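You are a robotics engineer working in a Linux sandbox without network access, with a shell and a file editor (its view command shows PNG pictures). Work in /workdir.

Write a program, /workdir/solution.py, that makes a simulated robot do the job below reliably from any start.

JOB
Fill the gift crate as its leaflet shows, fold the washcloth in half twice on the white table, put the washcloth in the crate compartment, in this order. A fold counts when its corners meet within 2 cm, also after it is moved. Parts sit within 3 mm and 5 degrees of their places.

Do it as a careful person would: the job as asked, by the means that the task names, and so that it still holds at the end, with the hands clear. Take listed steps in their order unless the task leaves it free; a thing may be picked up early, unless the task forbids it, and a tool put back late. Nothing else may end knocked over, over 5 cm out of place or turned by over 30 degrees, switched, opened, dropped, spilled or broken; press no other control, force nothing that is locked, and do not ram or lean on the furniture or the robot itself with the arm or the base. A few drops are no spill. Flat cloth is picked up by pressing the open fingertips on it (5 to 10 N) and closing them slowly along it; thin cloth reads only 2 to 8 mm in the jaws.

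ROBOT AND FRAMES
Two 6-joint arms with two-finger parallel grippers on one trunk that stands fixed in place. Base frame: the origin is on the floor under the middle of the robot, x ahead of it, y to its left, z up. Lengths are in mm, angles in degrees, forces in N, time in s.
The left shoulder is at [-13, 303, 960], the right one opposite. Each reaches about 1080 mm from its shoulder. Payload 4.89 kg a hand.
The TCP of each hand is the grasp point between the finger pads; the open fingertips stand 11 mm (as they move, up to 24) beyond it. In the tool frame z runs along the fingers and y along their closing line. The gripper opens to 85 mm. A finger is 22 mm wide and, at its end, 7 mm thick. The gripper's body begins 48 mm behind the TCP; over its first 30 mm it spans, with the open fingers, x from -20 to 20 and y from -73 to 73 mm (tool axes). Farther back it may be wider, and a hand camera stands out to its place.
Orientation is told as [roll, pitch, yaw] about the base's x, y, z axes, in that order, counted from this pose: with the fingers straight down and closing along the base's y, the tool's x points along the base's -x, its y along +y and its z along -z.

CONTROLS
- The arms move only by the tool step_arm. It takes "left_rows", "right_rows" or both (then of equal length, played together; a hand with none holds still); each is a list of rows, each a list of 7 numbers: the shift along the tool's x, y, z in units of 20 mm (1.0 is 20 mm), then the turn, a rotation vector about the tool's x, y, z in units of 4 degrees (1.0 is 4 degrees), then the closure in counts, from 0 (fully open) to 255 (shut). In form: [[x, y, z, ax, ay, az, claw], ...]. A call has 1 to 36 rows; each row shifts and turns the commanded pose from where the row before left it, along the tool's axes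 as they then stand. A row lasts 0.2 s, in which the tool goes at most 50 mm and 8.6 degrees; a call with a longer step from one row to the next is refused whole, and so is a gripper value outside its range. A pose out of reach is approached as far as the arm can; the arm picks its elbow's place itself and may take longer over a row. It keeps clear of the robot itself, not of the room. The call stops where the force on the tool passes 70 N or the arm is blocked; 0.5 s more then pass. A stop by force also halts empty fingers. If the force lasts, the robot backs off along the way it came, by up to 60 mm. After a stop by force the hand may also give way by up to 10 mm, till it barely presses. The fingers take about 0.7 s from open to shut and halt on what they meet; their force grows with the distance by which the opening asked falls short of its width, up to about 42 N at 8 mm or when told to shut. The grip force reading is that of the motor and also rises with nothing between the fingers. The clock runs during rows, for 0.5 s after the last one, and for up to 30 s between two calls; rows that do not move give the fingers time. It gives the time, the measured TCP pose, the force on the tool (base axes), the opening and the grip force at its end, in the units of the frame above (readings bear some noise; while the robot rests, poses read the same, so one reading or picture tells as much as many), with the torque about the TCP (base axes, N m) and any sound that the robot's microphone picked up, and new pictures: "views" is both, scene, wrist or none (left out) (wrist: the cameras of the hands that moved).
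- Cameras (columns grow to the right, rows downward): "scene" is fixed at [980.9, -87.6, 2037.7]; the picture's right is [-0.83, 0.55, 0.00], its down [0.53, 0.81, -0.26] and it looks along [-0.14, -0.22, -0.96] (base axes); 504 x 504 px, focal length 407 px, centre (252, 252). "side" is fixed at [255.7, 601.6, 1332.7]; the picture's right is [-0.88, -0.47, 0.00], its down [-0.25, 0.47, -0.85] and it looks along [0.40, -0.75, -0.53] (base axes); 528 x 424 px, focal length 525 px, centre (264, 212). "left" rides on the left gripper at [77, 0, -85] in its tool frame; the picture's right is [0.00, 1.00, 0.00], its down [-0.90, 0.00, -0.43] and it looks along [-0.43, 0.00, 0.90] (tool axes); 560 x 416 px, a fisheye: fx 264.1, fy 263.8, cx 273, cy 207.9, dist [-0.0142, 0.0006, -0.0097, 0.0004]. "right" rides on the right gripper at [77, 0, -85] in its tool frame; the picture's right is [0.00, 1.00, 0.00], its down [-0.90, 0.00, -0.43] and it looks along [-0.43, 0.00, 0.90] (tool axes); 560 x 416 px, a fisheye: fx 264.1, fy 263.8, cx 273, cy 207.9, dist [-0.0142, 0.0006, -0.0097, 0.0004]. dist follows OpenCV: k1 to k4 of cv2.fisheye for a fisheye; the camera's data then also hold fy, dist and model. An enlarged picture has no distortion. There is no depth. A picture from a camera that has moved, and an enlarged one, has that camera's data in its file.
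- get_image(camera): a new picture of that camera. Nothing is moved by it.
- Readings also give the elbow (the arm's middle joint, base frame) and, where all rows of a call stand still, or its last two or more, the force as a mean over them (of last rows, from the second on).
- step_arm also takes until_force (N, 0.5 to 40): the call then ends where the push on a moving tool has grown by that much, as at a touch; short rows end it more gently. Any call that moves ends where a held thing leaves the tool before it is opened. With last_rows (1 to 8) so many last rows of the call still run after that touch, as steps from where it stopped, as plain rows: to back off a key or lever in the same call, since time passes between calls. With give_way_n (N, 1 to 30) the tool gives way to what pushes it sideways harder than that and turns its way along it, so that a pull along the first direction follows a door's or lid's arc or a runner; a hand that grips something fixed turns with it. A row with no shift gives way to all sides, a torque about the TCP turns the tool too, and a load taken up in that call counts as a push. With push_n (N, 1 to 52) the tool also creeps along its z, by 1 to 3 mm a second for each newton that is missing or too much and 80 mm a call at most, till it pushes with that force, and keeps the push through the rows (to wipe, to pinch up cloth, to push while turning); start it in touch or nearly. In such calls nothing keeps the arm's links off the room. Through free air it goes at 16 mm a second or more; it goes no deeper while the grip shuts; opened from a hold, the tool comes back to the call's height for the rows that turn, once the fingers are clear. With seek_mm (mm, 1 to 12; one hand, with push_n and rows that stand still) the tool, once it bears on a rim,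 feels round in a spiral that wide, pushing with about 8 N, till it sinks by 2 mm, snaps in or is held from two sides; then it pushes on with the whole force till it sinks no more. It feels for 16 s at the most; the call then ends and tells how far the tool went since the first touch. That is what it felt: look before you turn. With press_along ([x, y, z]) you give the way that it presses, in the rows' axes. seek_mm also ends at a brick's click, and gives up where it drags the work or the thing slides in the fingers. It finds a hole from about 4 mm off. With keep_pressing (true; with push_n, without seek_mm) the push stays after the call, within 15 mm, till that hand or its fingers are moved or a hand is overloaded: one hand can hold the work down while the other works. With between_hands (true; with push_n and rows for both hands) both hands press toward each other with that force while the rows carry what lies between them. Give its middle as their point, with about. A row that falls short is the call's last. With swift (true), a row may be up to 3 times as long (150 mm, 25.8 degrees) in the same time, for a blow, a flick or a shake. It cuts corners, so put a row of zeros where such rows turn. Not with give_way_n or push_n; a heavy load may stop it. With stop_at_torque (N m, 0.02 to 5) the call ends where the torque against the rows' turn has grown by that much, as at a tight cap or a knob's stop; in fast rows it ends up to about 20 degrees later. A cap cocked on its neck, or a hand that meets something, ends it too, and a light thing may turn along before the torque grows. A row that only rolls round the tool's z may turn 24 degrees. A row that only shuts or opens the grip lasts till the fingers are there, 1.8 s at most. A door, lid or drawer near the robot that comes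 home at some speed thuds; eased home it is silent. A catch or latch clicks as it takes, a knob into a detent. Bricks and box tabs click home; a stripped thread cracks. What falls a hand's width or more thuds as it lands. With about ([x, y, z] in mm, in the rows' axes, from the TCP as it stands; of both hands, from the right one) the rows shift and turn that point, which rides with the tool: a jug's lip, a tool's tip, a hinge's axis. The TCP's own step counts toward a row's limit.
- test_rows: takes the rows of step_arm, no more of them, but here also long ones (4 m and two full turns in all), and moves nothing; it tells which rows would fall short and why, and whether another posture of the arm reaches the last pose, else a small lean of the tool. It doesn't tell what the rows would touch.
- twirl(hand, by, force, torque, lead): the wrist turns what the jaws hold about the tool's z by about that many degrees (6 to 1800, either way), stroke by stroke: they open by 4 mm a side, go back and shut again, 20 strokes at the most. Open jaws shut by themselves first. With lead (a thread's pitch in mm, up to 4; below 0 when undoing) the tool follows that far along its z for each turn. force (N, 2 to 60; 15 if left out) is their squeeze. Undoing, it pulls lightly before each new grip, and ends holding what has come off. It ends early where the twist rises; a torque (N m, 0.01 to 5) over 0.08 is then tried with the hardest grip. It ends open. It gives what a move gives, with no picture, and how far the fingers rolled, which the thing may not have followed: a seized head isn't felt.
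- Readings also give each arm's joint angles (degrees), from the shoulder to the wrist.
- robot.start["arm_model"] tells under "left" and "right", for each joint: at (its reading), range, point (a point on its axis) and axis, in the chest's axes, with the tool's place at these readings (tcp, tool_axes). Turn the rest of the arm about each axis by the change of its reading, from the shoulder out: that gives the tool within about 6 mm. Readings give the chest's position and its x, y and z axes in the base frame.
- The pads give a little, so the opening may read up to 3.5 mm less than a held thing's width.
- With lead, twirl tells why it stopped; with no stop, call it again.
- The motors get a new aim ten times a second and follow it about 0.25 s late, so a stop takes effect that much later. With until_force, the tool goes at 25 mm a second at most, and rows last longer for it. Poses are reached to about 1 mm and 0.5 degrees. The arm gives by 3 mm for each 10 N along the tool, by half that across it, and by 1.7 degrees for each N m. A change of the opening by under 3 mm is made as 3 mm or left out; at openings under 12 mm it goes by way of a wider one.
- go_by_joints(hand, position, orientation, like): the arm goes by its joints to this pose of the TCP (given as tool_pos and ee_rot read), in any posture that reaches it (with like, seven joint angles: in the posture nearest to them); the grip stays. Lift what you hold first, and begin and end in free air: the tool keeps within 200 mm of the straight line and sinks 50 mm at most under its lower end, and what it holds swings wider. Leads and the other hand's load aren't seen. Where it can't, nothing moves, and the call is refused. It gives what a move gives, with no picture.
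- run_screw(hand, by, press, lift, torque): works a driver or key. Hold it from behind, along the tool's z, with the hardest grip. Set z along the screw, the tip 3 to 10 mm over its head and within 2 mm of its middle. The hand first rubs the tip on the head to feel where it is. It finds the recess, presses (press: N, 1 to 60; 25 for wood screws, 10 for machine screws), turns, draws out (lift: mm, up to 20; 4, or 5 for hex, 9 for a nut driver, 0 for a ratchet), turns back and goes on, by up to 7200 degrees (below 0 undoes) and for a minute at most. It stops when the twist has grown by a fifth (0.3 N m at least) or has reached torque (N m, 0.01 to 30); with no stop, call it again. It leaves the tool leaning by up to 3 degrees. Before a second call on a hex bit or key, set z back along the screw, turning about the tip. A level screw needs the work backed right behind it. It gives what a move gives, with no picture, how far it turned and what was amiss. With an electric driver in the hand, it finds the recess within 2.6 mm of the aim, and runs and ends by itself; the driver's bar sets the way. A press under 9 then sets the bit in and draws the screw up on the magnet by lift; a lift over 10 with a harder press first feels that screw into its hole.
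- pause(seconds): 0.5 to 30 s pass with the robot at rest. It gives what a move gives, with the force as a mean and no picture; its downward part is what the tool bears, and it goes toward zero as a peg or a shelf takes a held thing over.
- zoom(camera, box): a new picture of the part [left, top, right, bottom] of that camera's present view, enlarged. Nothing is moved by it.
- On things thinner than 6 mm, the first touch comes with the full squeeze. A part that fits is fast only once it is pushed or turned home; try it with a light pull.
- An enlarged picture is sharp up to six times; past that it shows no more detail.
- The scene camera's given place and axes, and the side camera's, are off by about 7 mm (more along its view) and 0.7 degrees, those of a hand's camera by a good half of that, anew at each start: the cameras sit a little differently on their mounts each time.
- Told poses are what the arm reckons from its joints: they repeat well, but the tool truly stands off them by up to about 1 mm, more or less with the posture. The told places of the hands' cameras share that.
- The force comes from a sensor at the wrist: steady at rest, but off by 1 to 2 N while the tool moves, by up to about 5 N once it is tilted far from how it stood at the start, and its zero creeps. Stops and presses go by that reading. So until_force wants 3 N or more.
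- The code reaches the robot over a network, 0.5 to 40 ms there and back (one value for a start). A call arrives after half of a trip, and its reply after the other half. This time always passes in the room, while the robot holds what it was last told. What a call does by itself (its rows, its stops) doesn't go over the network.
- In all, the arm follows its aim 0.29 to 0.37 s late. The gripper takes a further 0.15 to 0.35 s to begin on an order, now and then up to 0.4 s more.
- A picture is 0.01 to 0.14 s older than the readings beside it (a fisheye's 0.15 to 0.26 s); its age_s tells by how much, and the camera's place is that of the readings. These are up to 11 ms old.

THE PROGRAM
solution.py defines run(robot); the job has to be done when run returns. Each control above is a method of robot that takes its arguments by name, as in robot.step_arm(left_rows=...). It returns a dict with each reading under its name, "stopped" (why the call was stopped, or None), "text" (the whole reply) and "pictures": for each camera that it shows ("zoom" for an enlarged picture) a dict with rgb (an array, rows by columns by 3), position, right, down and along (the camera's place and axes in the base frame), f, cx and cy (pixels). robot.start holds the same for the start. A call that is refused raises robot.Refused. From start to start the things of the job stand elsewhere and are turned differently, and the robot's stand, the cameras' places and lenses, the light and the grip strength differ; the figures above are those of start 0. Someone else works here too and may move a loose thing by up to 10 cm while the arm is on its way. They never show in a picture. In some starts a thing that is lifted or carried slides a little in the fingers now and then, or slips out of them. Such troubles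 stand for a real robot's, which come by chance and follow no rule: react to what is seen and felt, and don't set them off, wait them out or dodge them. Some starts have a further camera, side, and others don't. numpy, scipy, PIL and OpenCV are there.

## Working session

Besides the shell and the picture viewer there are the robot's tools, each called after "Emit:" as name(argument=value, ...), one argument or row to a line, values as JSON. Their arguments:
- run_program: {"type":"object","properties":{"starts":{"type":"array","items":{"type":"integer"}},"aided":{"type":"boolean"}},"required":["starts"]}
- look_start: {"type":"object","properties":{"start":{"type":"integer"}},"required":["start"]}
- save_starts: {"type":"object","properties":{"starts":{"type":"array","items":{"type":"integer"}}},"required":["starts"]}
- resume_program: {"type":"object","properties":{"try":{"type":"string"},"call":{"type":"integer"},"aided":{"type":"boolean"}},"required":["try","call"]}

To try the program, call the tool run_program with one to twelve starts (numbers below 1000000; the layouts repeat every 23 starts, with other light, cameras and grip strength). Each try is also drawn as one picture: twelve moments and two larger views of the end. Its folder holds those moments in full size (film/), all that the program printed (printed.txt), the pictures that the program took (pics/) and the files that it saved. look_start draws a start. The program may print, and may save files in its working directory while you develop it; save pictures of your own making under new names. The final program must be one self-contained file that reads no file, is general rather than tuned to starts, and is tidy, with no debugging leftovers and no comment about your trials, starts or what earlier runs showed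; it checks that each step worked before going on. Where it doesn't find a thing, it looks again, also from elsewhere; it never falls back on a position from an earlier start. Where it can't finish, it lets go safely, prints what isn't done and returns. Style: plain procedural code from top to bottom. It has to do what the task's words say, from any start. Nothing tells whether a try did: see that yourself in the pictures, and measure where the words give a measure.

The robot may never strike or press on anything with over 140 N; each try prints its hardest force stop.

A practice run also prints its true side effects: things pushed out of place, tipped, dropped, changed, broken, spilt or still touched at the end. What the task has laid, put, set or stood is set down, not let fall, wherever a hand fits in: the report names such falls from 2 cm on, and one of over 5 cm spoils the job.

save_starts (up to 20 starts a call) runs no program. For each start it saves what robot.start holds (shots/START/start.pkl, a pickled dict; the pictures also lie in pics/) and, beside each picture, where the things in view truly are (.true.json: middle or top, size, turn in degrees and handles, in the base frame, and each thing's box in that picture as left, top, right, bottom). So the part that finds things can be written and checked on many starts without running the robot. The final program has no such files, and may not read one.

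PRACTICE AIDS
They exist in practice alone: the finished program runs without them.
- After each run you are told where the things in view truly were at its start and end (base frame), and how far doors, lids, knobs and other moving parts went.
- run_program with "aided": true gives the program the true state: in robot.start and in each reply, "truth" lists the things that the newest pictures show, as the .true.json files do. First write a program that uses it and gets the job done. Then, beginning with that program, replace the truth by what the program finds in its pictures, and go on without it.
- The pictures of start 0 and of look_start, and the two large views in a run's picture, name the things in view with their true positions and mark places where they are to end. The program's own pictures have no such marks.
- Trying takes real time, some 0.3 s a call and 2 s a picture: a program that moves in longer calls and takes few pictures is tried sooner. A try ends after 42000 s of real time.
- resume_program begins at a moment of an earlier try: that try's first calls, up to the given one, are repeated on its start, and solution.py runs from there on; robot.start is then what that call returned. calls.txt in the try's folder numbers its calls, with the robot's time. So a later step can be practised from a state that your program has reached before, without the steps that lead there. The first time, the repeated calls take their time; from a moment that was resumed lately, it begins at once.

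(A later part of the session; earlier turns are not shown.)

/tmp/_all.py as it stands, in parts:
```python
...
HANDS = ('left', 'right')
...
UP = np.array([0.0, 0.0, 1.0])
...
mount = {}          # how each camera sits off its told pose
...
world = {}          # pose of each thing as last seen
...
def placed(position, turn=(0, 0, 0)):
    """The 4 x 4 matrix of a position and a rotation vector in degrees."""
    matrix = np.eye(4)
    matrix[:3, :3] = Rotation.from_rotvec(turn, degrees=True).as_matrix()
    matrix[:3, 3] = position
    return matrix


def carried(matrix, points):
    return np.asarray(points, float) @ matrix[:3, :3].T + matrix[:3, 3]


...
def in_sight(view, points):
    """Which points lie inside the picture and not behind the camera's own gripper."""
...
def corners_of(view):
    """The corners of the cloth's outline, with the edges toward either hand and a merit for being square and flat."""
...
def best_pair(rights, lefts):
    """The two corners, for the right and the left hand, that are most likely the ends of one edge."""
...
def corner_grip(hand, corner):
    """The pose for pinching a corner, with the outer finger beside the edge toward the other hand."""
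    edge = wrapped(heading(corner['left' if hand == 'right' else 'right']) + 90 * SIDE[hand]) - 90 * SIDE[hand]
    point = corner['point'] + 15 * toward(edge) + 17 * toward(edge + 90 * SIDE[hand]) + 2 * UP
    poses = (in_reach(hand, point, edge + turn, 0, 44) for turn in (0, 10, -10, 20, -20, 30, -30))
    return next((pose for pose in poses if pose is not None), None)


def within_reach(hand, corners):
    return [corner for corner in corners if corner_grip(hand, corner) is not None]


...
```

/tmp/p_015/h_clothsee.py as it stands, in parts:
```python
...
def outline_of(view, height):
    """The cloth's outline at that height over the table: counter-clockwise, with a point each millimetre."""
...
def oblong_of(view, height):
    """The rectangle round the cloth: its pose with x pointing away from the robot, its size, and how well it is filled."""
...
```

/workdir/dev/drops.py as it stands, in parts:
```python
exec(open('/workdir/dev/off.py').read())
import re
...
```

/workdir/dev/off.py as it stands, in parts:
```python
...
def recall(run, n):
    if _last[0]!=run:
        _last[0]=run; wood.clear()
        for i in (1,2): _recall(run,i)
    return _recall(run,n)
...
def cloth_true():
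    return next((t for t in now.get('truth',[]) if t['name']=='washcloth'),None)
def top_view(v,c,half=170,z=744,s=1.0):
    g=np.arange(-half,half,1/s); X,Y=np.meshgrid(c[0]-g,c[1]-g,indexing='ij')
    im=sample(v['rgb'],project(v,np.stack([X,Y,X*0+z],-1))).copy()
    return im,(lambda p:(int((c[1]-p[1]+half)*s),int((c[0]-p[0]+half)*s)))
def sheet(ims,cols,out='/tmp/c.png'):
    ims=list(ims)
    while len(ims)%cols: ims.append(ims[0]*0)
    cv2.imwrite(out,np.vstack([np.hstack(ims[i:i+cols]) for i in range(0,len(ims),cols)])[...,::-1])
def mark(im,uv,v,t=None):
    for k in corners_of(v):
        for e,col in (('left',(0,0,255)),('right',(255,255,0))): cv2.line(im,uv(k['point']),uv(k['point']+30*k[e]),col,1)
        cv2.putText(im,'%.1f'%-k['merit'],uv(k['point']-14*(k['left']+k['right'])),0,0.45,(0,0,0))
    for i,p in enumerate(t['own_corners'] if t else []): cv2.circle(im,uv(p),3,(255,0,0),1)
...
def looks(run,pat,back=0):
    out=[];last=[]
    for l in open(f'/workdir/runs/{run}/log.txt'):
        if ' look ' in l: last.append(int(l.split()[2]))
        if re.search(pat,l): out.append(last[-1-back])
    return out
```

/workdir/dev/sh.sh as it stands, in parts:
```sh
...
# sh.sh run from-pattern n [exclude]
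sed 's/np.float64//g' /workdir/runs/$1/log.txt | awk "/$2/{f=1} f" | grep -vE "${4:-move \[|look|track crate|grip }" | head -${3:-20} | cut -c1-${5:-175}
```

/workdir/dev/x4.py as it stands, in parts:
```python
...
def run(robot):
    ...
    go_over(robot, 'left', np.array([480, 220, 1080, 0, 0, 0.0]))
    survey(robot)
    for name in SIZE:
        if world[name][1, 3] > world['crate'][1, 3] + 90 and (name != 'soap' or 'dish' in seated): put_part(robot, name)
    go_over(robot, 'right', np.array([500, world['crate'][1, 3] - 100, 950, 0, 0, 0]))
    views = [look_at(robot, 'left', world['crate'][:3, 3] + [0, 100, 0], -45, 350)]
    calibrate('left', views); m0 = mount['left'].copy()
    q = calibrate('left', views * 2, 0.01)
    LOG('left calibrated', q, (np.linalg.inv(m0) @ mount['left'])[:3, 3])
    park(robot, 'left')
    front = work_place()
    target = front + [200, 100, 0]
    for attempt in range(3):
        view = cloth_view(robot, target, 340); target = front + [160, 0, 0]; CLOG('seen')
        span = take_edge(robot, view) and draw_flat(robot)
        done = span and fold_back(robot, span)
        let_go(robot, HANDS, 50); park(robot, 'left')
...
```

```bash
cd /workdir/runs; for k in 23 25 27 28 29 30 31 32 33 34; do echo "== $k"; grep -E "CLOTH (FOLD1|FOLD2|PUSHED|clamped|laid|END)|TEST|near " 016_start$k/log.txt | sed 's/np.float64//g; s/^[0-9.]* //; s/CLOTH //; s/open.*top/top/; s/3d [0-9]* //; s/oblong.*near/   near/' | tr -d "'{}" | cut -c1-130; done
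```

```text
== 23
FOLD1 [29, 225, 3] [[12, -8, 9], [3, 265, 8], [4, 277, 1]] max2d 285 top 23.0
TEST over: 35, adv: 0, cl: 45, rl: 45, x0: 45, zr: 28, dy: 0
FOLD2 [27, 228, 3] [[4, -10, 5], [3, -18, 14], [7, -7, 23]] max2d 18 top 33.0
PUSHED [-21, 229, -16] [[-1, -10, 8], [-7, -18, 26], [-5, -5, 39]] max2d 19 top 32.0
   near -28
clamped [-20, 243, -13] [[-8, -20, 19], [-4, -33, 40], [2, -19, 52]] max2d 33 top 48.0
laid [33, 257, 7] [[-3, -24, 20], [1, -36, 38], [8, -23, 53]] max2d 36 top 67.0
TEST over: 35, adv: -3, cl: 80, rl: 45, x0: 45, zr: 28, dy: 0
FOLD2 [23, 236, 3] [[2, -5, 5], [1, -15, 14], [-2, 2, 21]] max2d 17 top 28.0
PUSHED [-18, 239, -13] [[-2, -6, 9], [-8, -15, 22], [-11, 2, 27]] max2d 17 top 28.0
   near -32
clamped [-24, 241, 0] [[4, -10, 5], [3, -19, 19], [0, 1, 32]] max2d 20 top 32.0
laid [181, 26, 34] [[14, -15, 7], [20, -23, 17], [22, -4, 30]] max2d 30 top 65.0
END [173, 25, 9] [[16, -14, 5], [18, -23, 14], [13, -6, 21]] max2d 29 top 42.0
== 25
FOLD1 [40, 229, 4] [[6, -4, 8], [3, 272, 8], [3, 278, 0]] max2d 282 top 23.0
TEST over: 42, adv: 4, cl: 45, rl: 45, x0: 60, zr: 28, dy: -22
FOLD2 [39, 230, 3] [[-1, -4, 6], [-2, -6, 18], [-1, 7, 23]] max2d 13 top 31.0
PUSHED [-14, 232, -28] [[-5, -5, 8], [-19, -9, 23], [-21, 5, 28]] max2d 22 top 28.0
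   near -37
clamped [-18, 251, -15] [[3, -17, 15], [-16, -27, 52], [-10, -13, 67]] max2d 31 top 52.0
laid [37, 253, 3] [[1, -16, 16], [-18, -28, 53], [-12, -14, 69]] max2d 33 top 72.0
TEST over: 35, adv: 4, cl: 35, rl: 35, x0: 60, zr: 20, dy: 0
FOLD2 [7, 231, 3] [[2, -9, 6], [1, -9, 16], [0, 8, 21]] max2d 17 top 26.0
PUSHED [-20, 228, -15] [[-2, -9, 8], [-8, -9, 22], [-10, 8, 27]] max2d 19 top 25.0
   near -31
clamped [-24, 259, -2] [[-7, -35, 28], [2, -37, 47], [15, -18, 62]] max2d 37 top 60.0
laid [180, 55, 12] [[-6, -43, 32], [3, -44, 50], [20, -24, 66]] max2d 44 top 78.0
END [166, 17, 9] [[0, -9, 6], [3, -11, 16], [2, 6, 21]] max2d 17 top 31.0
== 27
FOLD1 [29, 230, 4] [[7, -5, 8], [4, 271, 5], [3, 276, 0]] max2d 281 top 23.0
TEST over: 42, adv: 0, cl: 60, rl: 45, x0: 30, zr: 28, dy: 0
FOLD2 [29, 229, 3] [[0, -5, 6], [0, -10, 15], [2, 3, 21]] max2d 13 top 31.0
PUSHED [-13, 232, -28] [[-4, -6, 8], [-19, -10, 23], [-19, 5, 30]] max2d 21 top 30.0
   near -37
clamped [-18, 254, -26] [[0, -12, 6], [-22, -29, 40], [-19, -15, 51]] max2d 36 top 39.0
laid [19, 268, 3] [[3, -14, 0], [-7, -36, 33], [3, -27, 51]] max2d 37 top 67.0
TEST over: 30, adv: 0, cl: 55, rl: 40, x0: 45, zr: 24, dy: -22
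FOLD2 [11, 251, 3] [[-2, -15, 3], [-4, -19, 11], [-3, -4, 20]] max2d 19 top 44.0
PUSHED [-18, 237, -11] [[-3, -12, 6], [-10, -15, 20], [-12, 3, 25]] max2d 18 top 28.0
   near -31
clamped [-23, 244, 17] [[-3, -16, -3], [-1, -22, 16], [1, -3, 25]] max2d 22 top 45.0
laid [187, 28, 46] [[-5, -16, -1], [3, -21, 17], [7, -2, 24]] max2d 21 top 72.0
END [167, 25, 21] [[10, -19, -5], [8, -21, 4], [7, -3, 11]] max2d 22 top 39.0
== 28
FOLD1 [35, 233, 4] [[7, -5, 7], [4, 268, 7], [2, 276, 0]] max2d 281 top 22.0
TEST over: 30, adv: 0, cl: 55, rl: 40, x0: 45, zr: 24, dy: -22
FOLD2 [35, 229, 3] [[0, -7, 6], [-6, -6, 14], [-5, 9, 20]] max2d 17 top 30.0
PUSHED [-17, 234, -7] [[-4, -6, 5], [-12, -6, 18], [-12, 9, 27]] max2d 17 top 30.0
   near -29
clamped [-19, 236, 13] [[-1, -8, 9], [-4, -6, 22], [-2, 10, 28]] max2d 18 top 42.0
laid [37, 232, 35] [[3, -9, 9], [3, -6, 23], [7, 9, 28]] max2d 18 top 63.0
TEST over: 35, adv: 0, cl: 45, rl: 45, x0: 45, zr: 28, dy: 0
FOLD2 [25, 227, 3] [[4, -8, 6], [-3, -4, 14], [-4, 14, 21]] max2d 23 top 29.0
PUSHED [-23, 221, -8] [[3, -8, 9], [-6, -4, 19], [-9, 13, 24]] max2d 24 top 29.0
   near -31
clamped [-30, 225, 11] [[4, -9, 4], [7, -7, 28], [19, 13, 45]] max2d 27 top 56.0
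laid [176, 21, 30] [[9, -14, 9], [10, -11, 32], [23, 8, 51]] max2d 26 top 81.0
END [174, 16, 9] [[8, -13, 5], [-2, -8, 13], [-7, 10, 20]] max2d 27 top 33.0
== 29
FOLD1 [37, 226, 3] [[7, -8, 10], [1, 264, 7], [2, 276, 0]] max2d 284 top 20.0
TEST over: 35, adv: 0, cl: 45, rl: 45, x0: 45, zr: 28, dy: 0
FOLD2 [37, 226, 3] [[1, -8, 9], [-2, 0, 17], [0, 3, 24]] max2d 11 top 34.0
PUSHED [-19, 228, -20] [[-4, -9, 9], [-13, -2, 24], [-13, 2, 31]] max2d 14 top 31.0
   near -34
clamped [-32, 248, 7] [[-4, -24, 5], [0, -23, 26], [7, -18, 39]] max2d 24 top 47.0
laid [17, 262, 23] [[5, -35, 12], [7, -33, 30], [19, -27, 48]] max2d 35 top 71.0
TEST over: 42, adv: 4, cl: 45, rl: 45, x0: 60, zr: 28, dy: -22
FOLD2 [9, 237, 3] [[9, -14, 8], [3, -10, 15], [0, 1, 21]] max2d 17 top 31.0
PUSHED [-19, 234, -23] [[1, -15, 17], [-10, -10, 29], [-14, 1, 34]] max2d 22 top 32.0
   near -35
clamped [-9, 244, -5] [[-6, -26, 22], [-5, -23, 39], [-6, -11, 51]] max2d 27 top 47.0
laid [195, 31, 20] [[-6, -25, 23], [-4, -22, 40], [-5, -10, 51]] max2d 26 top 71.0
END [174, 15, 9] [[6, -11, 7], [3, -9, 15], [-2, 4, 21]] max2d 17 top 34.0
== 30
FOLD1 [30, 235, 3] [[11, -6, 9], [7, 267, 7], [4, 275, 0]] max2d 281 top 25.0
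TEST over: 35, adv: -3, cl: 80, rl: 45, x0: 45, zr: 28, dy: 0
FOLD2 [29, 236, 3] [[0, -7, 6], [0, -12, 17], [-2, 1, 24]] max2d 13 top 31.0
PUSHED [-21, 236, -8] [[-2, -7, 5], [-6, -13, 20], [-7, 1, 26]] max2d 14 top 29.0
   near -28
clamped [-25, 236, -3] [[-1, -7, 5], [-1, -13, 19], [-3, 2, 28]] max2d 15 top 30.0
laid [24, 246, 22] [[7, -15, 8], [17, -23, 19], [20, -9, 30]] max2d 29 top 60.0
TEST over: 35, adv: 4, cl: 35, rl: 35, x0: 60, zr: 20, dy: 0
FOLD2 [15, 241, 3] [[14, -12, 6], [18, -19, 15], [15, -4, 22]] max2d 26 top 38.0
PUSHED [-4, 232, 3] [[14, -11, 6], [19, -17, 15], [15, -3, 22]] max2d 25 top 40.0
   near -9
clamped [-16, 236, 9] [[13, -14, 1], [19, -20, 13], [16, -5, 20]] max2d 28 top 40.0
laid [194, 25, 16] [[14, -14, 0], [20, -21, 11], [14, -6, 23]] max2d 29 top 53.0
END [194, 22, 9] [[16, -13, 6], [19, -19, 14], [11, -6, 21]] max2d 27 top 45.0
== 31
FOLD1 [35, 231, 4] [[6, -6, 6], [1, 266, 6], [0, 275, 0]] max2d 281 top 21.0
TEST over: 42, adv: 4, cl: 45, rl: 45, x0: 60, zr: 28, dy: -22
FOLD2 [34, 230, 3] [[0, -7, 6], [1, -10, 16], [1, 4, 23]] max2d 14 top 31.0
PUSHED [-16, 235, -27] [[-2, -8, 7], [-15, -11, 22], [-17, 3, 29]] max2d 19 top 28.0
   near -37
clamped [-21, 234, -24] [[10, 1, 28], [-6, -8, 70], [-4, 7, 77]] max2d 18 top 53.0
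laid [27, 286, 3] [[14, -51, 21], [-2, -60, 63], [0, -44, 70]] max2d 60 top 73.0
TEST over: 42, adv: 0, cl: 60, rl: 45, x0: 30, zr: 28, dy: 0
FOLD2 [27, 286, 3] [[-22, -43, 0], [-24, -48, 5], [-26, -29, 13]] max2d 54 top 49.0
PUSHED [-9, 274, 2] [[-16, -45, -8], [-19, -51, 3], [-23, -33, 11]] max2d 54 top 46.0
   near -30
clamped [-3, 275, 12] [[-26, -51, -7], [-25, -60, 2], [-26, -43, 23]] max2d 65 top 40.0
laid [207, 69, 38] [[-28, -50, -2], [-24, -60, 7], [-16, -42, 33]] max2d 65 top 71.0
END [196, 61, 18] [[-17, -45, -9], [-17, -52, 0], [-22, -34, 12]] max2d 55 top 42.0
== 32
FOLD1 [34, 221, 5] [[10, -7, 6], [-4, 266, 4], [-3, 275, -1]] max2d 282 top 23.0
TEST over: 35, adv: 4, cl: 35, rl: 35, x0: 60, zr: 20, dy: 0
FOLD2 [33, 220, 3] [[2, -9, 5], [-1, -10, 14], [0, 3, 20]] max2d 13 top 31.0
PUSHED [-24, 224, -7] [[-1, -8, 6], [-7, -10, 18], [-6, 5, 25]] max2d 15 top 31.0
   near -31
clamped [-28, 230, 15] [[-1, -10, 5], [3, -13, 19], [10, 2, 32]] max2d 17 top 53.0
laid [28, 236, 24] [[2, -11, 5], [2, -14, 20], [8, 2, 34]] max2d 17 top 62.0
TEST over: 30, adv: 0, cl: 55, rl: 40, x0: 45, zr: 24, dy: -22
FOLD2 [24, 231, 3] [[2, -9, 5], [-5, -10, 14], [-8, 6, 21]] max2d 18 top 27.0
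PUSHED [-17, 232, -1] [[1, -9, 6], [-7, -10, 16], [-10, 6, 22]] max2d 19 top 27.0
   near -26
clamped [-17, 235, 12] [[1, -11, 3], [-2, -12, 19], [-2, 6, 28]] max2d 18 top 41.0
laid [189, 18, 39] [[3, -10, 3], [3, -12, 18], [5, 6, 27]] max2d 18 top 66.0
END [175, 15, 9] [[10, -11, 6], [1, -9, 14], [-3, 8, 21]] max2d 23 top 37.0
== 33
FOLD1 [29, 228, 3] [[9, -9, 7], [2, 265, 8], [3, 276, 2]] max2d 285 top 21.0
TEST over: 42, adv: 0, cl: 60, rl: 45, x0: 30, zr: 28, dy: 0
FOLD2 [26, 228, 3] [[2, -10, 5], [4, -12, 14], [7, -3, 22]] max2d 13 top 32.0
PUSHED [-15, 228, -28] [[-5, -11, 11], [-17, -12, 29], [-16, -2, 37]] max2d 21 top 30.0
   near -35
clamped [-14, 241, -19] [[-15, -24, 21], [-11, -28, 38], [-10, -15, 48]] max2d 30 top 36.0
laid [34, 252, 6] [[-7, -26, 25], [0, -30, 42], [5, -17, 54]] max2d 30 top 62.0
TEST over: 35, adv: 0, cl: 45, rl: 45, x0: 45, zr: 28, dy: 0
FOLD2 [21, 236, 3] [[0, -12, 5], [0, -11, 12], [-3, 3, 20]] max2d 15 top 38.0
PUSHED [-15, 233, -10] [[-3, -12, 6], [-7, -12, 22], [-11, 3, 27]] max2d 17 top 30.0
   near -26
clamped [-24, 240, 12] [[0, -18, 1], [6, -19, 18], [10, -3, 34]] max2d 20 top 46.0
laid [174, 32, 38] [[7, -24, 0], [17, -27, 17], [21, -10, 35]] max2d 32 top 73.0
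END [166, 31, 22] [[11, -24, -12], [15, -26, 1], [10, -11, 10]] max2d 30 top 37.0
== 34
FOLD1 [31, 226, 4] [[13, -4, 7], [1, 264, 4], [5, 275, -1]] max2d 279 top 25.0
TEST over: 30, adv: 0, cl: 55, rl: 40, x0: 45, zr: 24, dy: -22
FOLD2 [30, 229, 3] [[13, -6, 9], [-5, -2, 28], [-1, 10, 35]] max2d 21 top 44.0
PUSHED [-20, 228, -1] [[12, -6, 13], [-6, -2, 30], [-3, 10, 38]] max2d 22 top 44.0
   near -25
clamped [-18, 229, 12] [[13, -6, 4], [-8, -4, 20], [-5, 7, 25]] max2d 22 top 39.0
laid [37, 233, 33] [[6, -11, 5], [-1, -5, 20], [5, 6, 26]] max2d 17 top 59.0
TEST over: 35, adv: -3, cl: 80, rl: 45, x0: 45, zr: 28, dy: 0
FOLD2 [22, 230, 3] [[10, -9, 6], [-1, -3, 13], [-2, 10, 22]] max2d 22 top 29.0
PUSHED [-24, 222, -7] [[9, -10, 12], [-4, -4, 17], [-6, 9, 23]] max2d 24 top 30.0
   near -31
clamped [-28, 223, -2] [[11, -10, 7], [1, -5, 12], [-1, 8, 27]] max2d 22 top 31.0
laid [174, 21, 29] [[20, -17, 2], [14, -13, 14], [24, 1, 36]] max2d 26 top 65.0
END [170, 18, 9] [[23, -15, 6], [14, -13, 13], [9, 2, 21]] max2d 27 top 43.0
```

```bash
cd /workdir/runs; grep -h front 016_start*/log.txt | cut -d' ' -f3- | tr '\n' ';'; echo; echo == 34; sed 's/np.float64//g' 016_start34/log.txt | grep -n -iE "force|stopp|ASTRAY" | cut -c1-260 | head -8; echo == 26; sed 's/np.float64//g' 016_start26/log.txt | awk '/CLOTH seen/{f=1} f' | grep -v look | head -12 | cut -c1-220; echo == 24;  sed 's/np.float64//g' 016_start24/log.txt | tail -22 | cut -c1-220
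```

```text
-258.0 step 0.36;-258.0 step 0.38;-258.0 step 0.34;-258.0 step 0.33;-258.0 step 0.35;-259.0 step 0.39;-258.0 step 0.37;-258.0 step 0.40;-258.0 step 0.34;-257.0 step 0.34;-258.0 step 0.33;-259.0 step 0.32;
== 34
30:29.4 move [('r', [972.4, -236.5, 792.2, 0.0, 0.0, 15.0], [-0.3, -0.1, 7.6, 0.0, 0.1, -0.2], [-0.7, 0.2, 0.9], [-0.04, -0.08, 0.01], 0.0)] stopped in row 13 (right hand): the force on the tool passed its limit  
31:30.5 move [('r', [972.4, -236.5, 770.2, 0.0, 0.0, 15.0], [-0.3, -0.4, 29.5, 0.1, 0.1, -0.3], [-0.6, 0.3, 0.5], [-0.06, -0.08, -0.01], 0.0)] stopped in row 3 (right hand): the force on the tool changed by as muc ASTRAY 
32:34.3 move [('r', [892.1, -236.9, 799.7, 0.1, 0.1, 14.7], [2.1, -0.2, -27.7, 0.0, -0.0, 0.4], [1.9, -0.4, 6.2], [-0.07, -0.01, 0.0], 0.0)]  ASTRAY 
45:50.3 move [('r', [835.6, -441.5, 816.7, -89.8, 0.0, 0.0], [-146.8, 185.1, 0.8, 138.4, -0.3, 0.0], [0.1, 0.5, 0.1], [-0.09, 0.03, 0.0], 47.2)] stopped in row 5 (right hand): the held thing left the tool; the comma ASTRAY !!stopped in row 5 (right hand): the 
64:78.2 move [('r', [832.4, -442.8, 778.7, -88.5, 0.0, 0.0], [-0.5, -0.2, 4.9, 0.3, 0.0, 0.2], [-0.4, 0.5, 1.0], [-0.08, -0.04, 0.01], 56.0)] stopped in row 11 (right hand): the force on the tool changed by as mu  
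== 26
96.9 CLOTH seen [312, 405, 3] [[-34, -90, 0], [-217, 94, 0], [-1, 129, 0]] max2d 260 3d 260 open 0.43 top 61.0
101.2 move [('r', [872.6, 59.8, 844.8, 183.2, 0.0, -20.0], [-85.8, 78.2, 68.1, -105.1, -0.6, 23.2], [-0.3, 0.6, 0.3], [-0.08, -0.03, 0.0], 69.9)]  ASTRAY !!right hand out of reach, approached as far as the arm can: row 1
102.9 grip 50 [(50.4, 0.0, [0.6, -0.3, -0.7]), (50.1, 0.0, [-0.3, 0.6, 0.7])] 
104.2 move [('l', [478.7, 426.4, 1022.1, -29.8, -0.1, 0.3], [0.3, 0.2, 0.0, 0.0, 0.0, 0.0], [0.4, -0.2, -0.8], [0.04, 0.06, 0.0], 50.4), ('r', [786.7, 137.9, 937.9, 78.0, -0.6, 3.2], [-1.9, -1.9, -8.8, -0.0, -0.2, 0.2], 
105.0 move [('l', [478.7, 426.4, 1022.1, -29.8, -0.1, 0.3], [0.3, 0.2, -0.2, 0.0, 0.0, 0.0], [0.5, -0.2, -0.6], [0.04, 0.07, 0.01], 50.4), ('r', [786.7, 137.9, 937.9, 78.0, -0.6, 3.2], [-2.0, -1.2, -5.8, -0.0, -0.3, 0.4]
106.6 move [('l', [480.0, 427.0, 1000.0, -30.0, 0.0, 0.0], [-0.8, -0.0, -0.2, -0.3, 0.0, -0.2], [-0.5, -0.7, -0.5], [0.08, -0.07, 0.01], 85.2)]   
109.7 move [('r', [743.4, 97.0, 981.5, 0.0, 0.0, 5.0], [0.3, -0.2, 0.4, 0.1, -0.1, 0.1], [-0.2, 0.5, 0.0], [-0.06, -0.01, 0.0], 85.2)]   
109.7 CLOTH seen [312, 405, 3] [[-34, -90, 0], [-217, 94, 0], [-1, 129, 0]] max2d 260 3d 260 open 0.43 top 61.0
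113.6 move [('r', [871.5, 68.4, 844.8, 178.6, 0.0, -20.0], [-85.3, 17.4, 88.7, -116.8, -0.2, 16.7], [-0.4, 0.1, 0.4], [-0.01, -0.06, 0.01], 69.9)]  ASTRAY !!right hand out of reach, approached as far as the arm can: row 
115.5 grip 50 [(50.4, 0.1, [0.1, 0.1, -0.9]), (50.1, 0.0, [-0.4, 0.1, 0.5])] 
116.5 move [('l', [479.2, 427.0, 1024.9, -30.3, 0.0, -0.2], [0.3, 0.2, -7.5, 0.0, 0.0, 0.0], [0.0, -0.1, -1.0], [0.03, 0.0, 0.0], 50.4), ('r', [786.2, 85.8, 958.5, 61.8, -0.2, -3.3], [-0.8, -0.9, -15.7, 0.0, -0.1, 0.3], 
117.4 move [('l', [479.2, 427.0, 1024.9, -30.3, 0.0, -0.2], [0.0, 0.2, -0.2, 0.0, 0.0, 0.0], [0.0, -0.8, -1.4], [0.12, -0.01, 0.0], 50.4), ('r', [786.2, 85.8, 958.5, 61.8, -0.2, -3.3], [-2.7, -0.9, -8.6, 0.0, -0.2, 0.4],
== 24
16.4 spot jar right [ 863.  -734.2  740. ] 105.3 full 0.69 q 0.63
16.4 spot tablet right [ 742.9 -729.3  740. ] 100.2 full 0.86 q 0.92
16.4 spot vial right [ 687.3 -493.7  740. ] -167.0 full 0.30 q 0.74
20.8 move [('r', [652.9, -218.3, 944.8, 0.0, 0.0, 0.0], [-0.7, 0.4, -0.5, 0.1, 0.1, -0.0], [0.2, -0.2, 0.0], [0.04, 0.04, 0.0], 85.2)]   
20.8 look 5 right
20.8 front -258.0 step 0.38
20.8 grasp dish 5.793615961889995 ((180, 0, (8.653512962667648), (2.7401029992223487)),)
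25.5 move [('r', [734.4, -216.3, 813.7, -86.6, 0.0, 0.0], [0.7, -0.0, 1.0, -0.1, -0.1, -0.1], [-0.2, 0.2, 0.5], [-0.02, -0.03, 0.0], 72.4)]   
25.5 look 6 right
25.5 close dish [ 735.5 -216.8  740. ] 93.6 q 1.00 ERR [-0.5 -1.8  0. ] -0.4 tilt 0
27.5 move [('r', [735.5, -216.8, 814.7, -86.4, 0.0, 0.0], [0.4, -0.8, 0.2, -0.2, 0.0, -0.1], [-0.3, -0.3, 0.3], [0.03, -0.05, 0.0], 72.4)]   
30.2 move [('r', [735.5, -216.8, 768.7, -86.4, 0.0, 0.0], [0.5, 0.9, 0.5, 0.3, 0.2, 0.4], [0.0, 0.1, 0.5], [-0.01, 0.01, 0.01], 72.4)]   
31.0 move [('r', [735.5, -216.8, 768.7, -86.4, 0.0, 0.0], [0.0, -0.4, -0.8, -0.2, 0.0, -0.1], [-0.2, -0.2, 0.3], [0.02, -0.04, 0.0], 72.4)]   
32.8 grip 47 [(56.0, 21.0, [-0.4, -0.7, 0.7])] 
39.5 move [('r', [833.9, -542.3, 816.7, 90.0, 0.0, 0.0], [-0.6, -0.2, -0.1, -0.2, 0.2, -0.0], [-0.2, 0.2, 0.2], [-0.03, -0.03, 0.0], 47.2)] stopped in row 29 (right hand): the held thing left the tool; the comm  !!stoppe
41.4 grip 63 [(63.2, 0.0, [-0.5, 0.3, 0.0])] 
42.4 move [('r', [833.3, -542.5, 850.0, 89.8, 0.2, -0.0], [-0.2, 0.0, 0.0, 0.0, 0.0, 0.0], [-0.2, 0.2, -0.2], [-0.01, -0.04, -0.01], 63.2)]   
45.8 move [('r', [717.4, -528.3, 941.5, 0.0, 0.0, 10.0], [0.0, 0.0, 0.8, -0.3, 0.1, 0.1], [0.3, 0.1, 0.2], [-0.03, 0.05, 0.0], 85.2)]   
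45.8 look 7 right
45.8 spot dish right [ 840.7 -540.1  740. ] 91.8 full 0.80 q 0.53
45.8 grasp dish -inf ()
45.8 grasp dish -inf ()
```

```bash
cd /workdir/dev; cat > an1.py <<'E'
exec(open('/workdir/dev/off.py').read())
import ast
def CL(run,tag,i=0):
    L=[l.replace('np.float64','') for l in open(f'/workdir/runs/{run}/log.txt') if 'CLOTH '+tag in l]
    if len(L)<=i or 'unseen' in L[i]: return None
    m=re.search(r'(\[[-\d, ]+\]) (\[\[.*?\]\])',L[i]); b=np.array(ast.literal_eval(m[1])); return np.vstack([b,b+np.array(ast.literal_eval(m[2]))])
def front_of(run):
    l=[l for l in open(f'/workdir/runs/{run}/log.txt') if ' front ' in l][0]; return float(l.split()[2])
if __name__=='__main__':
  for run in sorted(glob.glob('/workdir/runs/01[56]_*')):
    run=os.path.basename(run)
    f1,h2,f2=CL(run,'FOLD1'),CL(run,'held2'),CL(run,'FOLD2')
    if h2 is None or f2 is None: continue
    v=recall(run,looks(run,'CLOTH held2')[0]); hand=v['name']
    O=np.array([world['crate'][0,3]+front_of(run),world['crate'][1,3],740])
    T=carried(v['tool'],UP*24)-O
    lines=open(f'/workdir/runs/{run}/log.txt').read().split('CLOTH FOLD1')[1]
    m=re.search(r'pinched \w+ \[(.*?)\] tilt (\S+) yaw (\S+) (\S+)',lines); P=np.array(m[1].split(),float)-O*[1,1,0]
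    yaw=float(m[3]); R=placed([0,0,0],(0,0,-yaw))[:3,:3]
    r=lambda a:np.round(R@a).astype(int).tolist()
    print(run[2:].replace('_start','-').ljust(5),hand[0],m[2],m[4],'pre',r(f1[2]-P)[:2],r(f1[3]-P)[:2],'held',r(h2[2]-T),r(h2[3]-T),'B',r(h2[0]-T)[:2],r(h2[1]-T)[:2],'after A',r(f2[2]-T)[:2],r(f2[3]-T)[:2],'B',r(f2[0]-T)[:2],r(f2[1]-T)[:2])
E
python3 an1.py
```

```text
5-0   r 0.0 9.2 pre [-60, 33] [-61, 41] held [-54, 17, 26] [-52, 25, 8] B [-66, -30] [-64, -37] after A [-59, -52] [-59, -39] B [-66, -30] [-66, -36]
5-1   r 0.0 10.1 pre [-60, 32] [-54, 35] held [-44, 19, 29] [-43, 26, 9] B [-56, -39] [-62, -40] after A [-55, -52] [-52, -36] B [-56, -39] [-63, -40]
5-10  r 5.0 10.4 pre [-58, 32] [-58, 40] held [-50, 13, 28] [-51, 20, 8] B [-61, -34] [-60, -41] after A [-59, -51] [-58, -38] B [-61, -34] [-61, -41]
5-11  r 0.0 10.5 pre [-62, 27] [-56, 37] held [-46, 15, 32] [-44, 28, 8] B [-63, -33] [-57, -37] after A [-57, -43] [-54, -24] B [-63, -33] [-57, -40]
5-3   l 0.0 6.9 pre [-59, 30] [-64, 35] held [-60, -20, 28] [-52, 33, 0] B [-72, -34] [-69, -33] after A [-64, -45] [-67, -31] B [-72, -34] [-70, -33]
5-4   l 0.0 8.6 pre [-54, 30] [-57, 39] held [-47, 16, 23] [-50, 17, 8] B [-59, -37] [-56, -44] after A [-52, -55] [-54, -40] B [-59, -37] [-59, -43]
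5-5   l 0.0 11.5 pre [-64, 25] [-61, 35] held [-59, 9, 29] [-47, 30, 11] B [-60, -36] [-61, -42] after A [-62, -44] [-59, -32] B [-60, -36] [-63, -42]
5-6   l 0.0 8.5 pre [-64, 27] [-64, 35] held [-57, 18, 24] [-54, 25, 6] B [-60, -43] [-58, -44] after A [-63, -52] [-63, -39] B [-60, -43] [-58, -45]
5-8   r 0.0 9.2 pre [-59, 32] [-59, 40] held [-48, 19, 26] [-48, 25, 7] B [-59, -42] [-54, -47] after A [-59, -52] [-59, -39] B [-59, -42] [-57, -47]
5-9   l 0.0 10.8 pre [-63, 30] [-56, 37] held [-46, 18, 32] [-45, 26, 11] B [-68, -33] [-66, -39] after A [-57, -52] [-55, -36] B [-68, -33] [-68, -38]
6-23  r 0.0 7.3 pre [-62, 24] [-61, 36] held [-57, -25, 29] [-52, 23, 8] B [-65, -33] [-59, -42] after A [-62, -51] [-58, -39] B [-65, -33] [-61, -43]
6-25  l 0.0 12.5 pre [-63, 31] [-64, 37] held [-59, 8, 28] [-53, 26, 14] B [-60, -41] [-58, -44] after A [-62, -47] [-62, -34] B [-60, -41] [-61, -45]
6-27  l 0.0 8.8 pre [-61, 29] [-62, 34] held [-50, 18, 33] [-51, 25, 15] B [-63, -41] [-58, -46] after A [-63, -50] [-61, -37] B [-63, -40] [-63, -45]
6-28  l 0.0 8.7 pre [-63, 27] [-65, 35] held [-53, 15, 30] [-55, 22, 15] B [-58, -46] [-54, -53] after A [-65, -52] [-64, -37] B [-59, -46] [-58, -53]
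6-29  l 0.0 14.1 pre [-64, 24] [-63, 36] held [-60, -3, 30] [-53, 25, 19] B [-62, -38] [-56, -46] after A [-64, -38] [-62, -35] B [-62, -38] [-60, -46]
6-30  r 0.0 10.9 pre [-60, 31] [-63, 39] held [-54, 17, 25] [-51, 28, 7] B [-61, -35] [-58, -42] after A [-59, -47] [-62, -34] B [-60, -35] [-60, -42]
6-31  r 0.0 10.8 pre [-58, 28] [-59, 37] held [-49, 15, 30] [-50, 25, 11] B [-59, -41] [-56, -48] after A [-58, -51] [-58, -37] B [-59, -41] [-59, -48]
6-32  l 0.0 8.5 pre [-68, 25] [-67, 34] held [-48, 19, 34] [-49, 28, 15] B [-65, -40] [-59, -49] after A [-66, -50] [-65, -37] B [-65, -40] [-63, -49]
6-33  r 0.0 7.9 pre [-62, 25] [-62, 36] held [-58, -26, 30] [-52, 24, 4] B [-67, -38] [-59, -47] after A [-63, -49] [-61, -40] B [-68, -37] [-65, -47]
6-34  r 0.0 8.0 pre [-64, 26] [-61, 37] held [-58, -27, 29] [-53, 21, 7] B [-57, -44] [-44, -50] after A [-62, -47] [-59, -35] B [-57, -45] [-44, -51]
```

```bash
cd /workdir/dev; python3 - <<'E'
exec(open('/workdir/dev/off.py').read())
ims=[]
for run in ('016_start26','015_start3'):
    v=recall(run,looks(run,'CLOTH seen')[0]); t=cloth_true()
    im,uv=top_view(v,np.array(t['centre']),200); mark(im,uv,v,t); ims.append(im)
    cs=corners_of(v)
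    for c in cs: print(run,c['point'][:2].round(),'%.1f'%c['merit'],[None if corner_grip(h,c) is None else corner_grip(h,c)[3:].round().tolist() for h in HANDS])
    p=best_pair(cs,cs); print('all',p[0]['point'][:2].round(),p[1]['point'][:2].round())
    p=best_pair(within_reach('right',cs),within_reach('left',cs)); print('reach',p[0]['point'][:2].round(),p[1]['point'][:2].round())
sheet(ims,2)
E
```

```text
016_start26 [898.  47.] -5.4 [None, [183.0, 0.0, -20.0]]
016_start26 [931. 128.] -2.6 [[60.0, 0.0, 30.0], None]
016_start26 [949. 158.] -2.7 [[-168.0, 0.0, -10.0], None]
016_start26 [925. 264.] -2.5 [None, None]
016_start26 [710. 232.] -1.0 [[-65.0, 0.0, 0.0], [22.0, 0.0, 15.0]]
all [710. 232.] [925. 264.]
reach [898.  47.] [710. 232.]
015_start3 [900.  47.] -5.0 [None, [180.0, 0.0, -20.0]]
015_start3 [933. 129.] -2.4 [[61.0, 0.0, 30.0], None]
015_start3 [950. 158.] -3.0 [[-168.0, 0.0, -10.0], None]
015_start3 [927. 266.] -1.7 [None, None]
015_start3 [711. 233.] -1.1 [[-65.0, 0.0, 0.0], [22.0, 0.0, 15.0]]
all [711. 233.] [927. 266.]
reach [900.  47.] [711. 233.]
```

View /tmp/c.png

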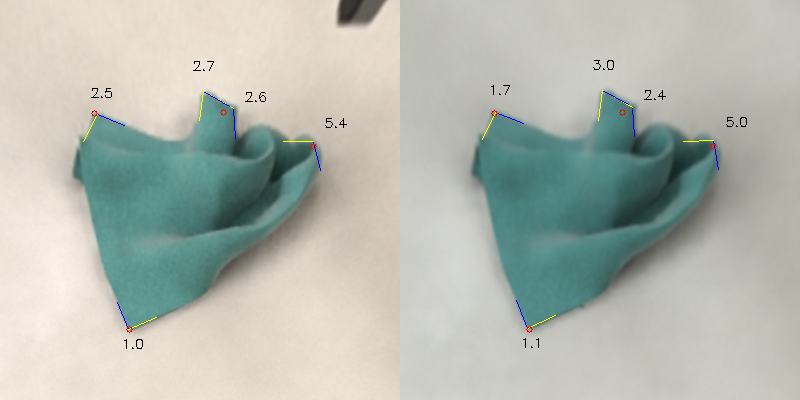

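```bash
cd /workdir/dev; python3 - <<'E'
exec(open('/workdir/dev/off.py').read())
ims=[]
for run in ('016_start34','016_start23','016_start30','016_start28'):
  for tag,i in (('FOLD1',0),('held2',0),('FOLD2',0),('END',0)):
    v=recall(run,looks(run,'CLOTH '+tag)[i]); t=cloth_true(); o=np.array(t['own_corners'])
    c=o[o[:,1].argmin()]*[1,1,0]+[35,35,0]
    im,uv=top_view(v,c,75,748,1.7); mark(im,uv,v,t); ims.append(im[:255,:255])
sheet(ims,4)
E
```

```text
(no output)
```

View /tmp/c.png

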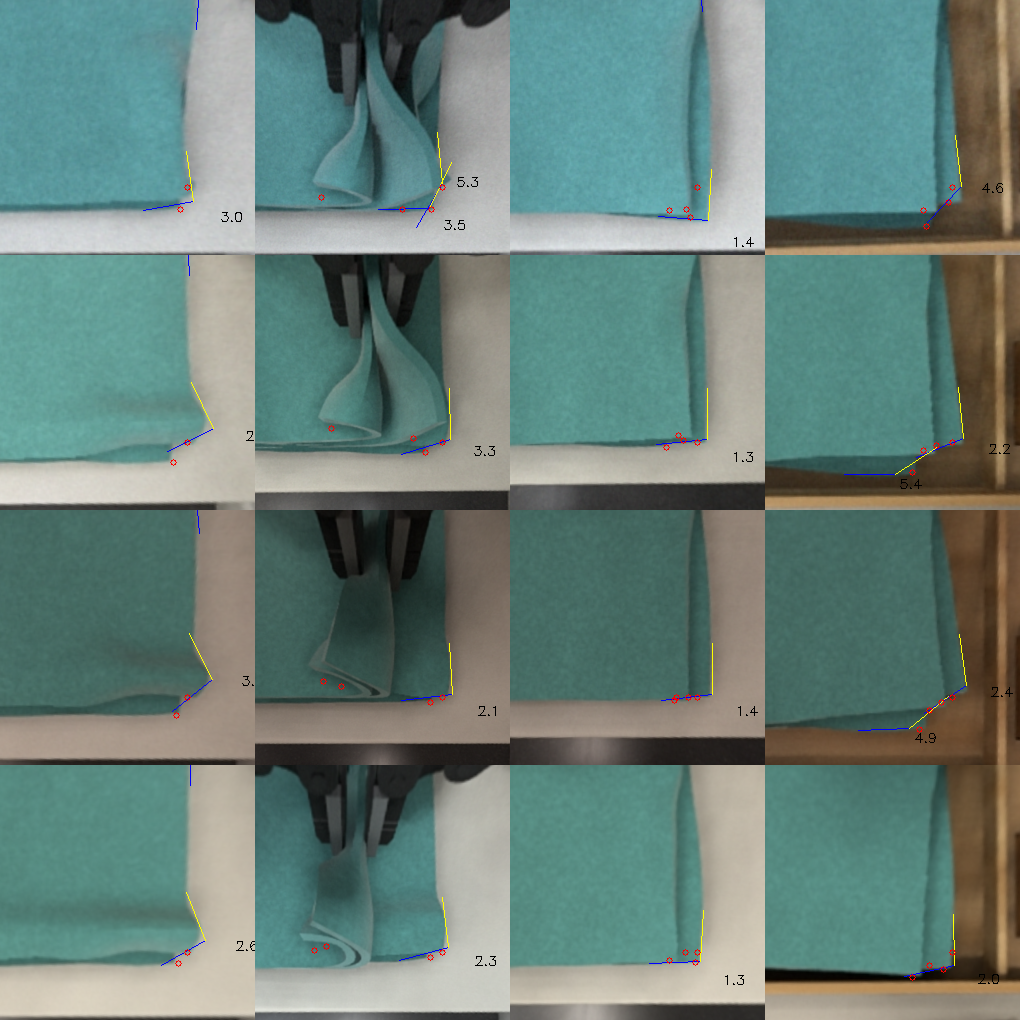

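```bash
cd /workdir/dev; cat >> p/h_clothsee.py <<'E'


def open_corner(view, pose, size, side):
    """Where the open side of the doubled cloth meets its left (1) or right (-1) end, if that is to be seen."""
    outline = outline_of(view, 6)
    if outline is None:
        return None
    outline = outline[in_sight(view, outline - 5 * pose[:3, 0] + 5 * side * pose[:3, 1])]
    x, y = (carried(np.linalg.inv(pose), outline)[:, :2] * [1, -side] + size / 2).T
    on_side, on_end = x[(np.abs(y - 36) < 18) & (np.abs(x) < 25)], y[(np.abs(x - 28) < 18) & (np.abs(y) < 25)]
    if min(len(on_side), len(on_end)) < 12:
        return None
    return carried(pose, [np.median(on_side) - size[0] / 2, side * (size[1] / 2 - np.median(on_end)), 0])
E
python3 - <<'E'
exec(open('/workdir/dev/an1.py').read().split("if __name__")[0])
D=[]
for run in sorted(glob.glob('/workdir/runs/01[56]_*')):
    run=os.path.basename(run)
    f1=CL(run,'FOLD1'); f2=CL(run,'FOLD2')
    if f2 is None: continue
    v=recall(run,looks(run,'CLOTH FOLD1')[0]); O=np.array([world['crate'][0,3]+front_of(run),world['crate'][1,3],740])
    pose,size,fill=oblong_of(v,7); R=pose[:3,:3].T
    L,Rr=open_corner(v,pose,size,1),open_corner(v,pose,size,-1)
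    cl,cr=carried(pose,[[-size[0]/2,size[1]/2,0],[-size[0]/2,-size[1]/2,0]])
    f1=f1+O+0.5; f2=f2+O+0.5
    v=recall(run,looks(run,'CLOTH held2')[0]); H=open_corner(v,pose,size,-1)
    a=f1[2:].mean(0); b=f2[:2].mean(0)
    D.append(np.concatenate([(R@d)[:2] for d in (a-L,a-cl,b-Rr,b-cr,b-H if H is not None else b*np.nan)]))
D=np.array(D); print('L edge, L rect, R edge, R rect, R held'); print(np.nanmean(D,0)); print(np.nanstd(D,0)); print(D[:,8:].round(0).T)
E
```

```text
L edge, L rect, R edge, R rect, R held
[ 0.42 -4.17  2.15 -7.95 -0.51  6.36  3.31  9.53  1.07  4.38]
[2.5  1.31 2.64 2.19 2.9  3.85 3.88 3.55 2.74 3.31]
[[-1.  5.  2.  4. -8.  2.  0.  1.  2. -1.  2.  1.  1.  0.  2.  1.  2. -1.  1.  6.]
 [ 7.  3.  5. -2. -4.  6.  6.  2.  4.  6.  8.  5.  6.  4.  5.  7.  7.  7.  8. -2.]]
```

```bash
cd /workdir/dev; python3 - <<'E'
exec(open('/workdir/dev/an1.py').read().split("if __name__")[0])
ims=[]
for run in ('015_start4','015_start3','016_start34','015_start8','016_start23','016_start29'):
    v=recall(run,looks(run,'CLOTH FOLD1')[0]); pose,size,fill=oblong_of(v,7); Rr=open_corner(v,pose,size,-1)
    for tag in ('FOLD1','held2'):
        v=recall(run,looks(run,'CLOTH '+tag)[0]); t=cloth_true(); H=open_corner(v,pose,size,-1)
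        im,uv=top_view(v,Rr+[30,30,0],60,746,2.1)
        for p in outline_of(v,6): cv2.circle(im,uv(p),0,(255,255,0),1)
        for p in t['own_corners']: cv2.circle(im,uv(p),3,(255,0,0),1)
        cv2.circle(im,uv(H),3,(0,0,255),-1); cv2.putText(im,run[2:]+' '+v['name'],(3,12),0,0.45,(255,255,255)); ims.append(im[:250,:250])
sheet(ims,4)
E
```

```text
(no output)
```

View /tmp/c.png

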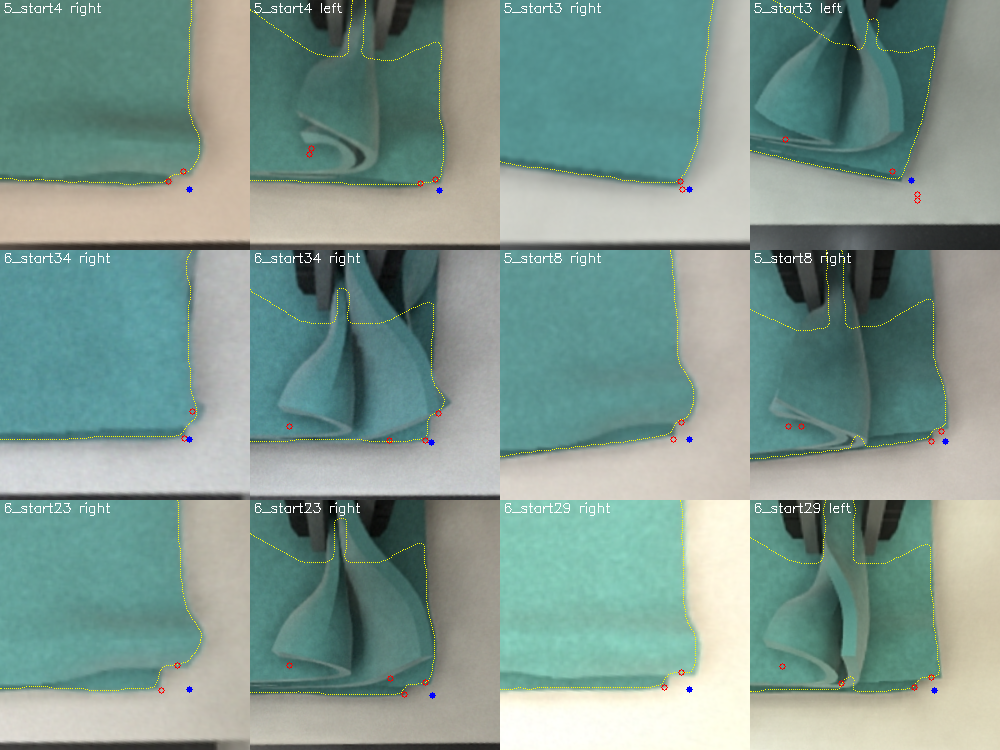

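```bash
cd /workdir/dev; python3 - <<'E'
exec(open('/workdir/dev/an1.py').read().split("if __name__")[0])
for run in sorted(glob.glob('/workdir/runs/01[56]_*')):
    run=os.path.basename(run); L=open(f'/workdir/runs/{run}/log.txt').read().replace('np.float64','')
    if 'left calibrated' not in L: continue
    n=looks(run,'CLOTH seen')[0]; v=recall(run,n)
    f=lambda m:(m[:3,3].round(1).tolist(),Rotation.from_matrix(m[:3,:3]).as_rotvec(degrees=True).round(1).tolist())
    print(run[2:],'L',*f(mount['left']),re.search('left calibrated (.{4})',L)[1],'R',*f(mount['right']),*re.findall(r'free corners (c\d \[.*?\])',L)[:1])
E
```

```text
5_start0 L [-4.2, 1.2, 3.7] [-0.7, -0.0, 0.2] 0.80 R [-2.2, 3.3, -3.9] [-0.4, 0.2, -0.4] c0 [-1.3 -0.3 -1. ]
5_start1 L [5.4, -1.0, -7.3] [-0.5, 0.3, 0.3] 0.74 R [0.8, 0.0, -0.6] [0.1, 0.0, -0.6] c0 [ 0.2 -3.2 -1. ]
5_start10 L [0.2, 3.1, -0.7] [-0.1, 0.2, -0.4] 0.65 R [-0.2, 2.0, -0.8] [0.2, 0.4, 0.1] c0 [-1.4 -2.  -5. ]
5_start11 L [-1.6, -1.6, -10.3] [-0.5, -0.8, -0.3] 0.82 R [-3.7, 4.1, 0.0] [-0.2, 0.3, -0.2] c0 [-0.7  0.3  0. ]
5_start2 L [-3.5, 0.1, -4.6] [0.0, 0.9, -0.1] 0.83 R [0.8, -1.3, 5.5] [0.4, 0.0, -0.6]
5_start3 L [1.2, 4.6, 7.2] [-0.1, -0.1, 0.2] 0.52 R [-0.9, -4.8, -4.1] [-0.1, 0.0, -0.1] c3 [ 8.2 -7.4  1. ]
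5_start4 L [1.4, -2.2, -5.0] [0.1, -0.1, 0.4] 0.64 R [-4.4, 5.3, -2.4] [0.0, 0.2, -0.2] c0 [ 0.1 -2.4 -4. ]
5_start5 L [-1.5, 0.5, -2.6] [-0.4, -0.2, -0.0] 0.75 R [-1.4, 0.7, 5.4] [-0.2, 0.3, -0.3] c0 [ 0.3 -2.3 -4. ]
5_start6 L [-0.4, 1.4, 4.8] [-0.1, 0.6, 0.2] 0.74 R [-3.0, -2.2, 5.7] [0.1, 0.0, 0.1] c0 [-0.6 -0.2 -1. ]
5_start7 L [6.9, -1.6, -1.0] [-0.3, 0.4, -0.5] 0.74 R [-3.3, 5.2, -0.8] [-0.3, 0.2, -0.6]
5_start8 L [-2.6, -4.8, 5.8] [-0.3, 0.3, -0.4] 0.82 R [-1.5, 3.8, 4.8] [-0.0, -0.1, -0.2] c0 [-0.2  0.  -1. ]
5_start9 L [2.0, 2.5, 4.0] [0.0, 0.7, 0.4] 0.83 R [-4.3, -0.9, 3.3] [-0.2, 0.3, -0.4] c0 [-2.  -1.6 -2. ]
6_start23 L [0.5, -1.2, 9.9] [-0.1, -0.4, -0.8] 0.74 R [1.1, 2.4, 5.8] [-0.4, -0.4, -0.5] c0 [-0.8 -2.9 -1. ]
6_start25 L [3.0, -6.5, 0.8] [-0.2, 0.1, -0.0] 0.86 R [-4.3, 3.5, 1.1] [-0.4, 0.4, -0.0] c0 [-0.9 -0.7 -2. ]
6_start26 L [0.5, -4.2, -3.3] [-0.0, -0.3, -0.6] 0.81 R [-1.0, 0.9, -0.4] [-0.2, 0.1, -0.1]
6_start27 L [-0.9, 0.7, 5.4] [-0.0, 0.3, -0.0] 0.61 R [-2.7, 1.9, -1.4] [-0.4, 0.3, -0.1] c0 [-2.  -2.8 -4. ]
6_start28 L [1.9, 2.5, -3.1] [-0.3, 0.1, -0.1] 0.76 R [-0.8, 1.4, 3.2] [0.3, -0.2, -0.1] c0 [-1.2  0.3 -4. ]
6_start29 L [1.1, -2.2, -9.4] [0.2, 0.4, -0.6] 0.86 R [0.4, 2.1, 7.6] [0.3, 0.3, -0.1] c0 [ 0.  -0.9 -1. ]
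6_start30 L [2.0, -1.2, -5.4] [-1.0, 0.2, 0.6] 0.79 R [-2.4, -3.1, 12.5] [-0.2, 0.3, -0.4] c0 [ 1.4 -0.9 -1. ]
6_start31 L [1.5, 3.9, 2.2] [-0.1, 0.0, -0.1] 0.82 R [-2.0, 0.1, 5.3] [-0.1, -0.2, -0.0] c0 [-0.5 -1.7 -1. ]
6_start32 L [-3.3, -2.4, -7.4] [-0.1, 0.2, -0.1] 0.63 R [3.1, 7.6, 8.1] [0.3, 0.3, -0.1] c0 [-0.  -1.8 -3. ]
6_start33 L [0.1, 1.2, -2.7] [-0.2, 0.0, -0.1] 0.78 R [0.6, 2.5, 2.6] [-0.6, 0.6, -0.8] c0 [-2.5 -4.8 -4. ]
6_start34 L [0.2, -3.3, 0.1] [-0.5, 0.2, -0.6] 0.58 R [6.0, 1.8, -2.4] [-0.0, -0.3, -0.6] c0 [-2.1  1.9  0. ]
```

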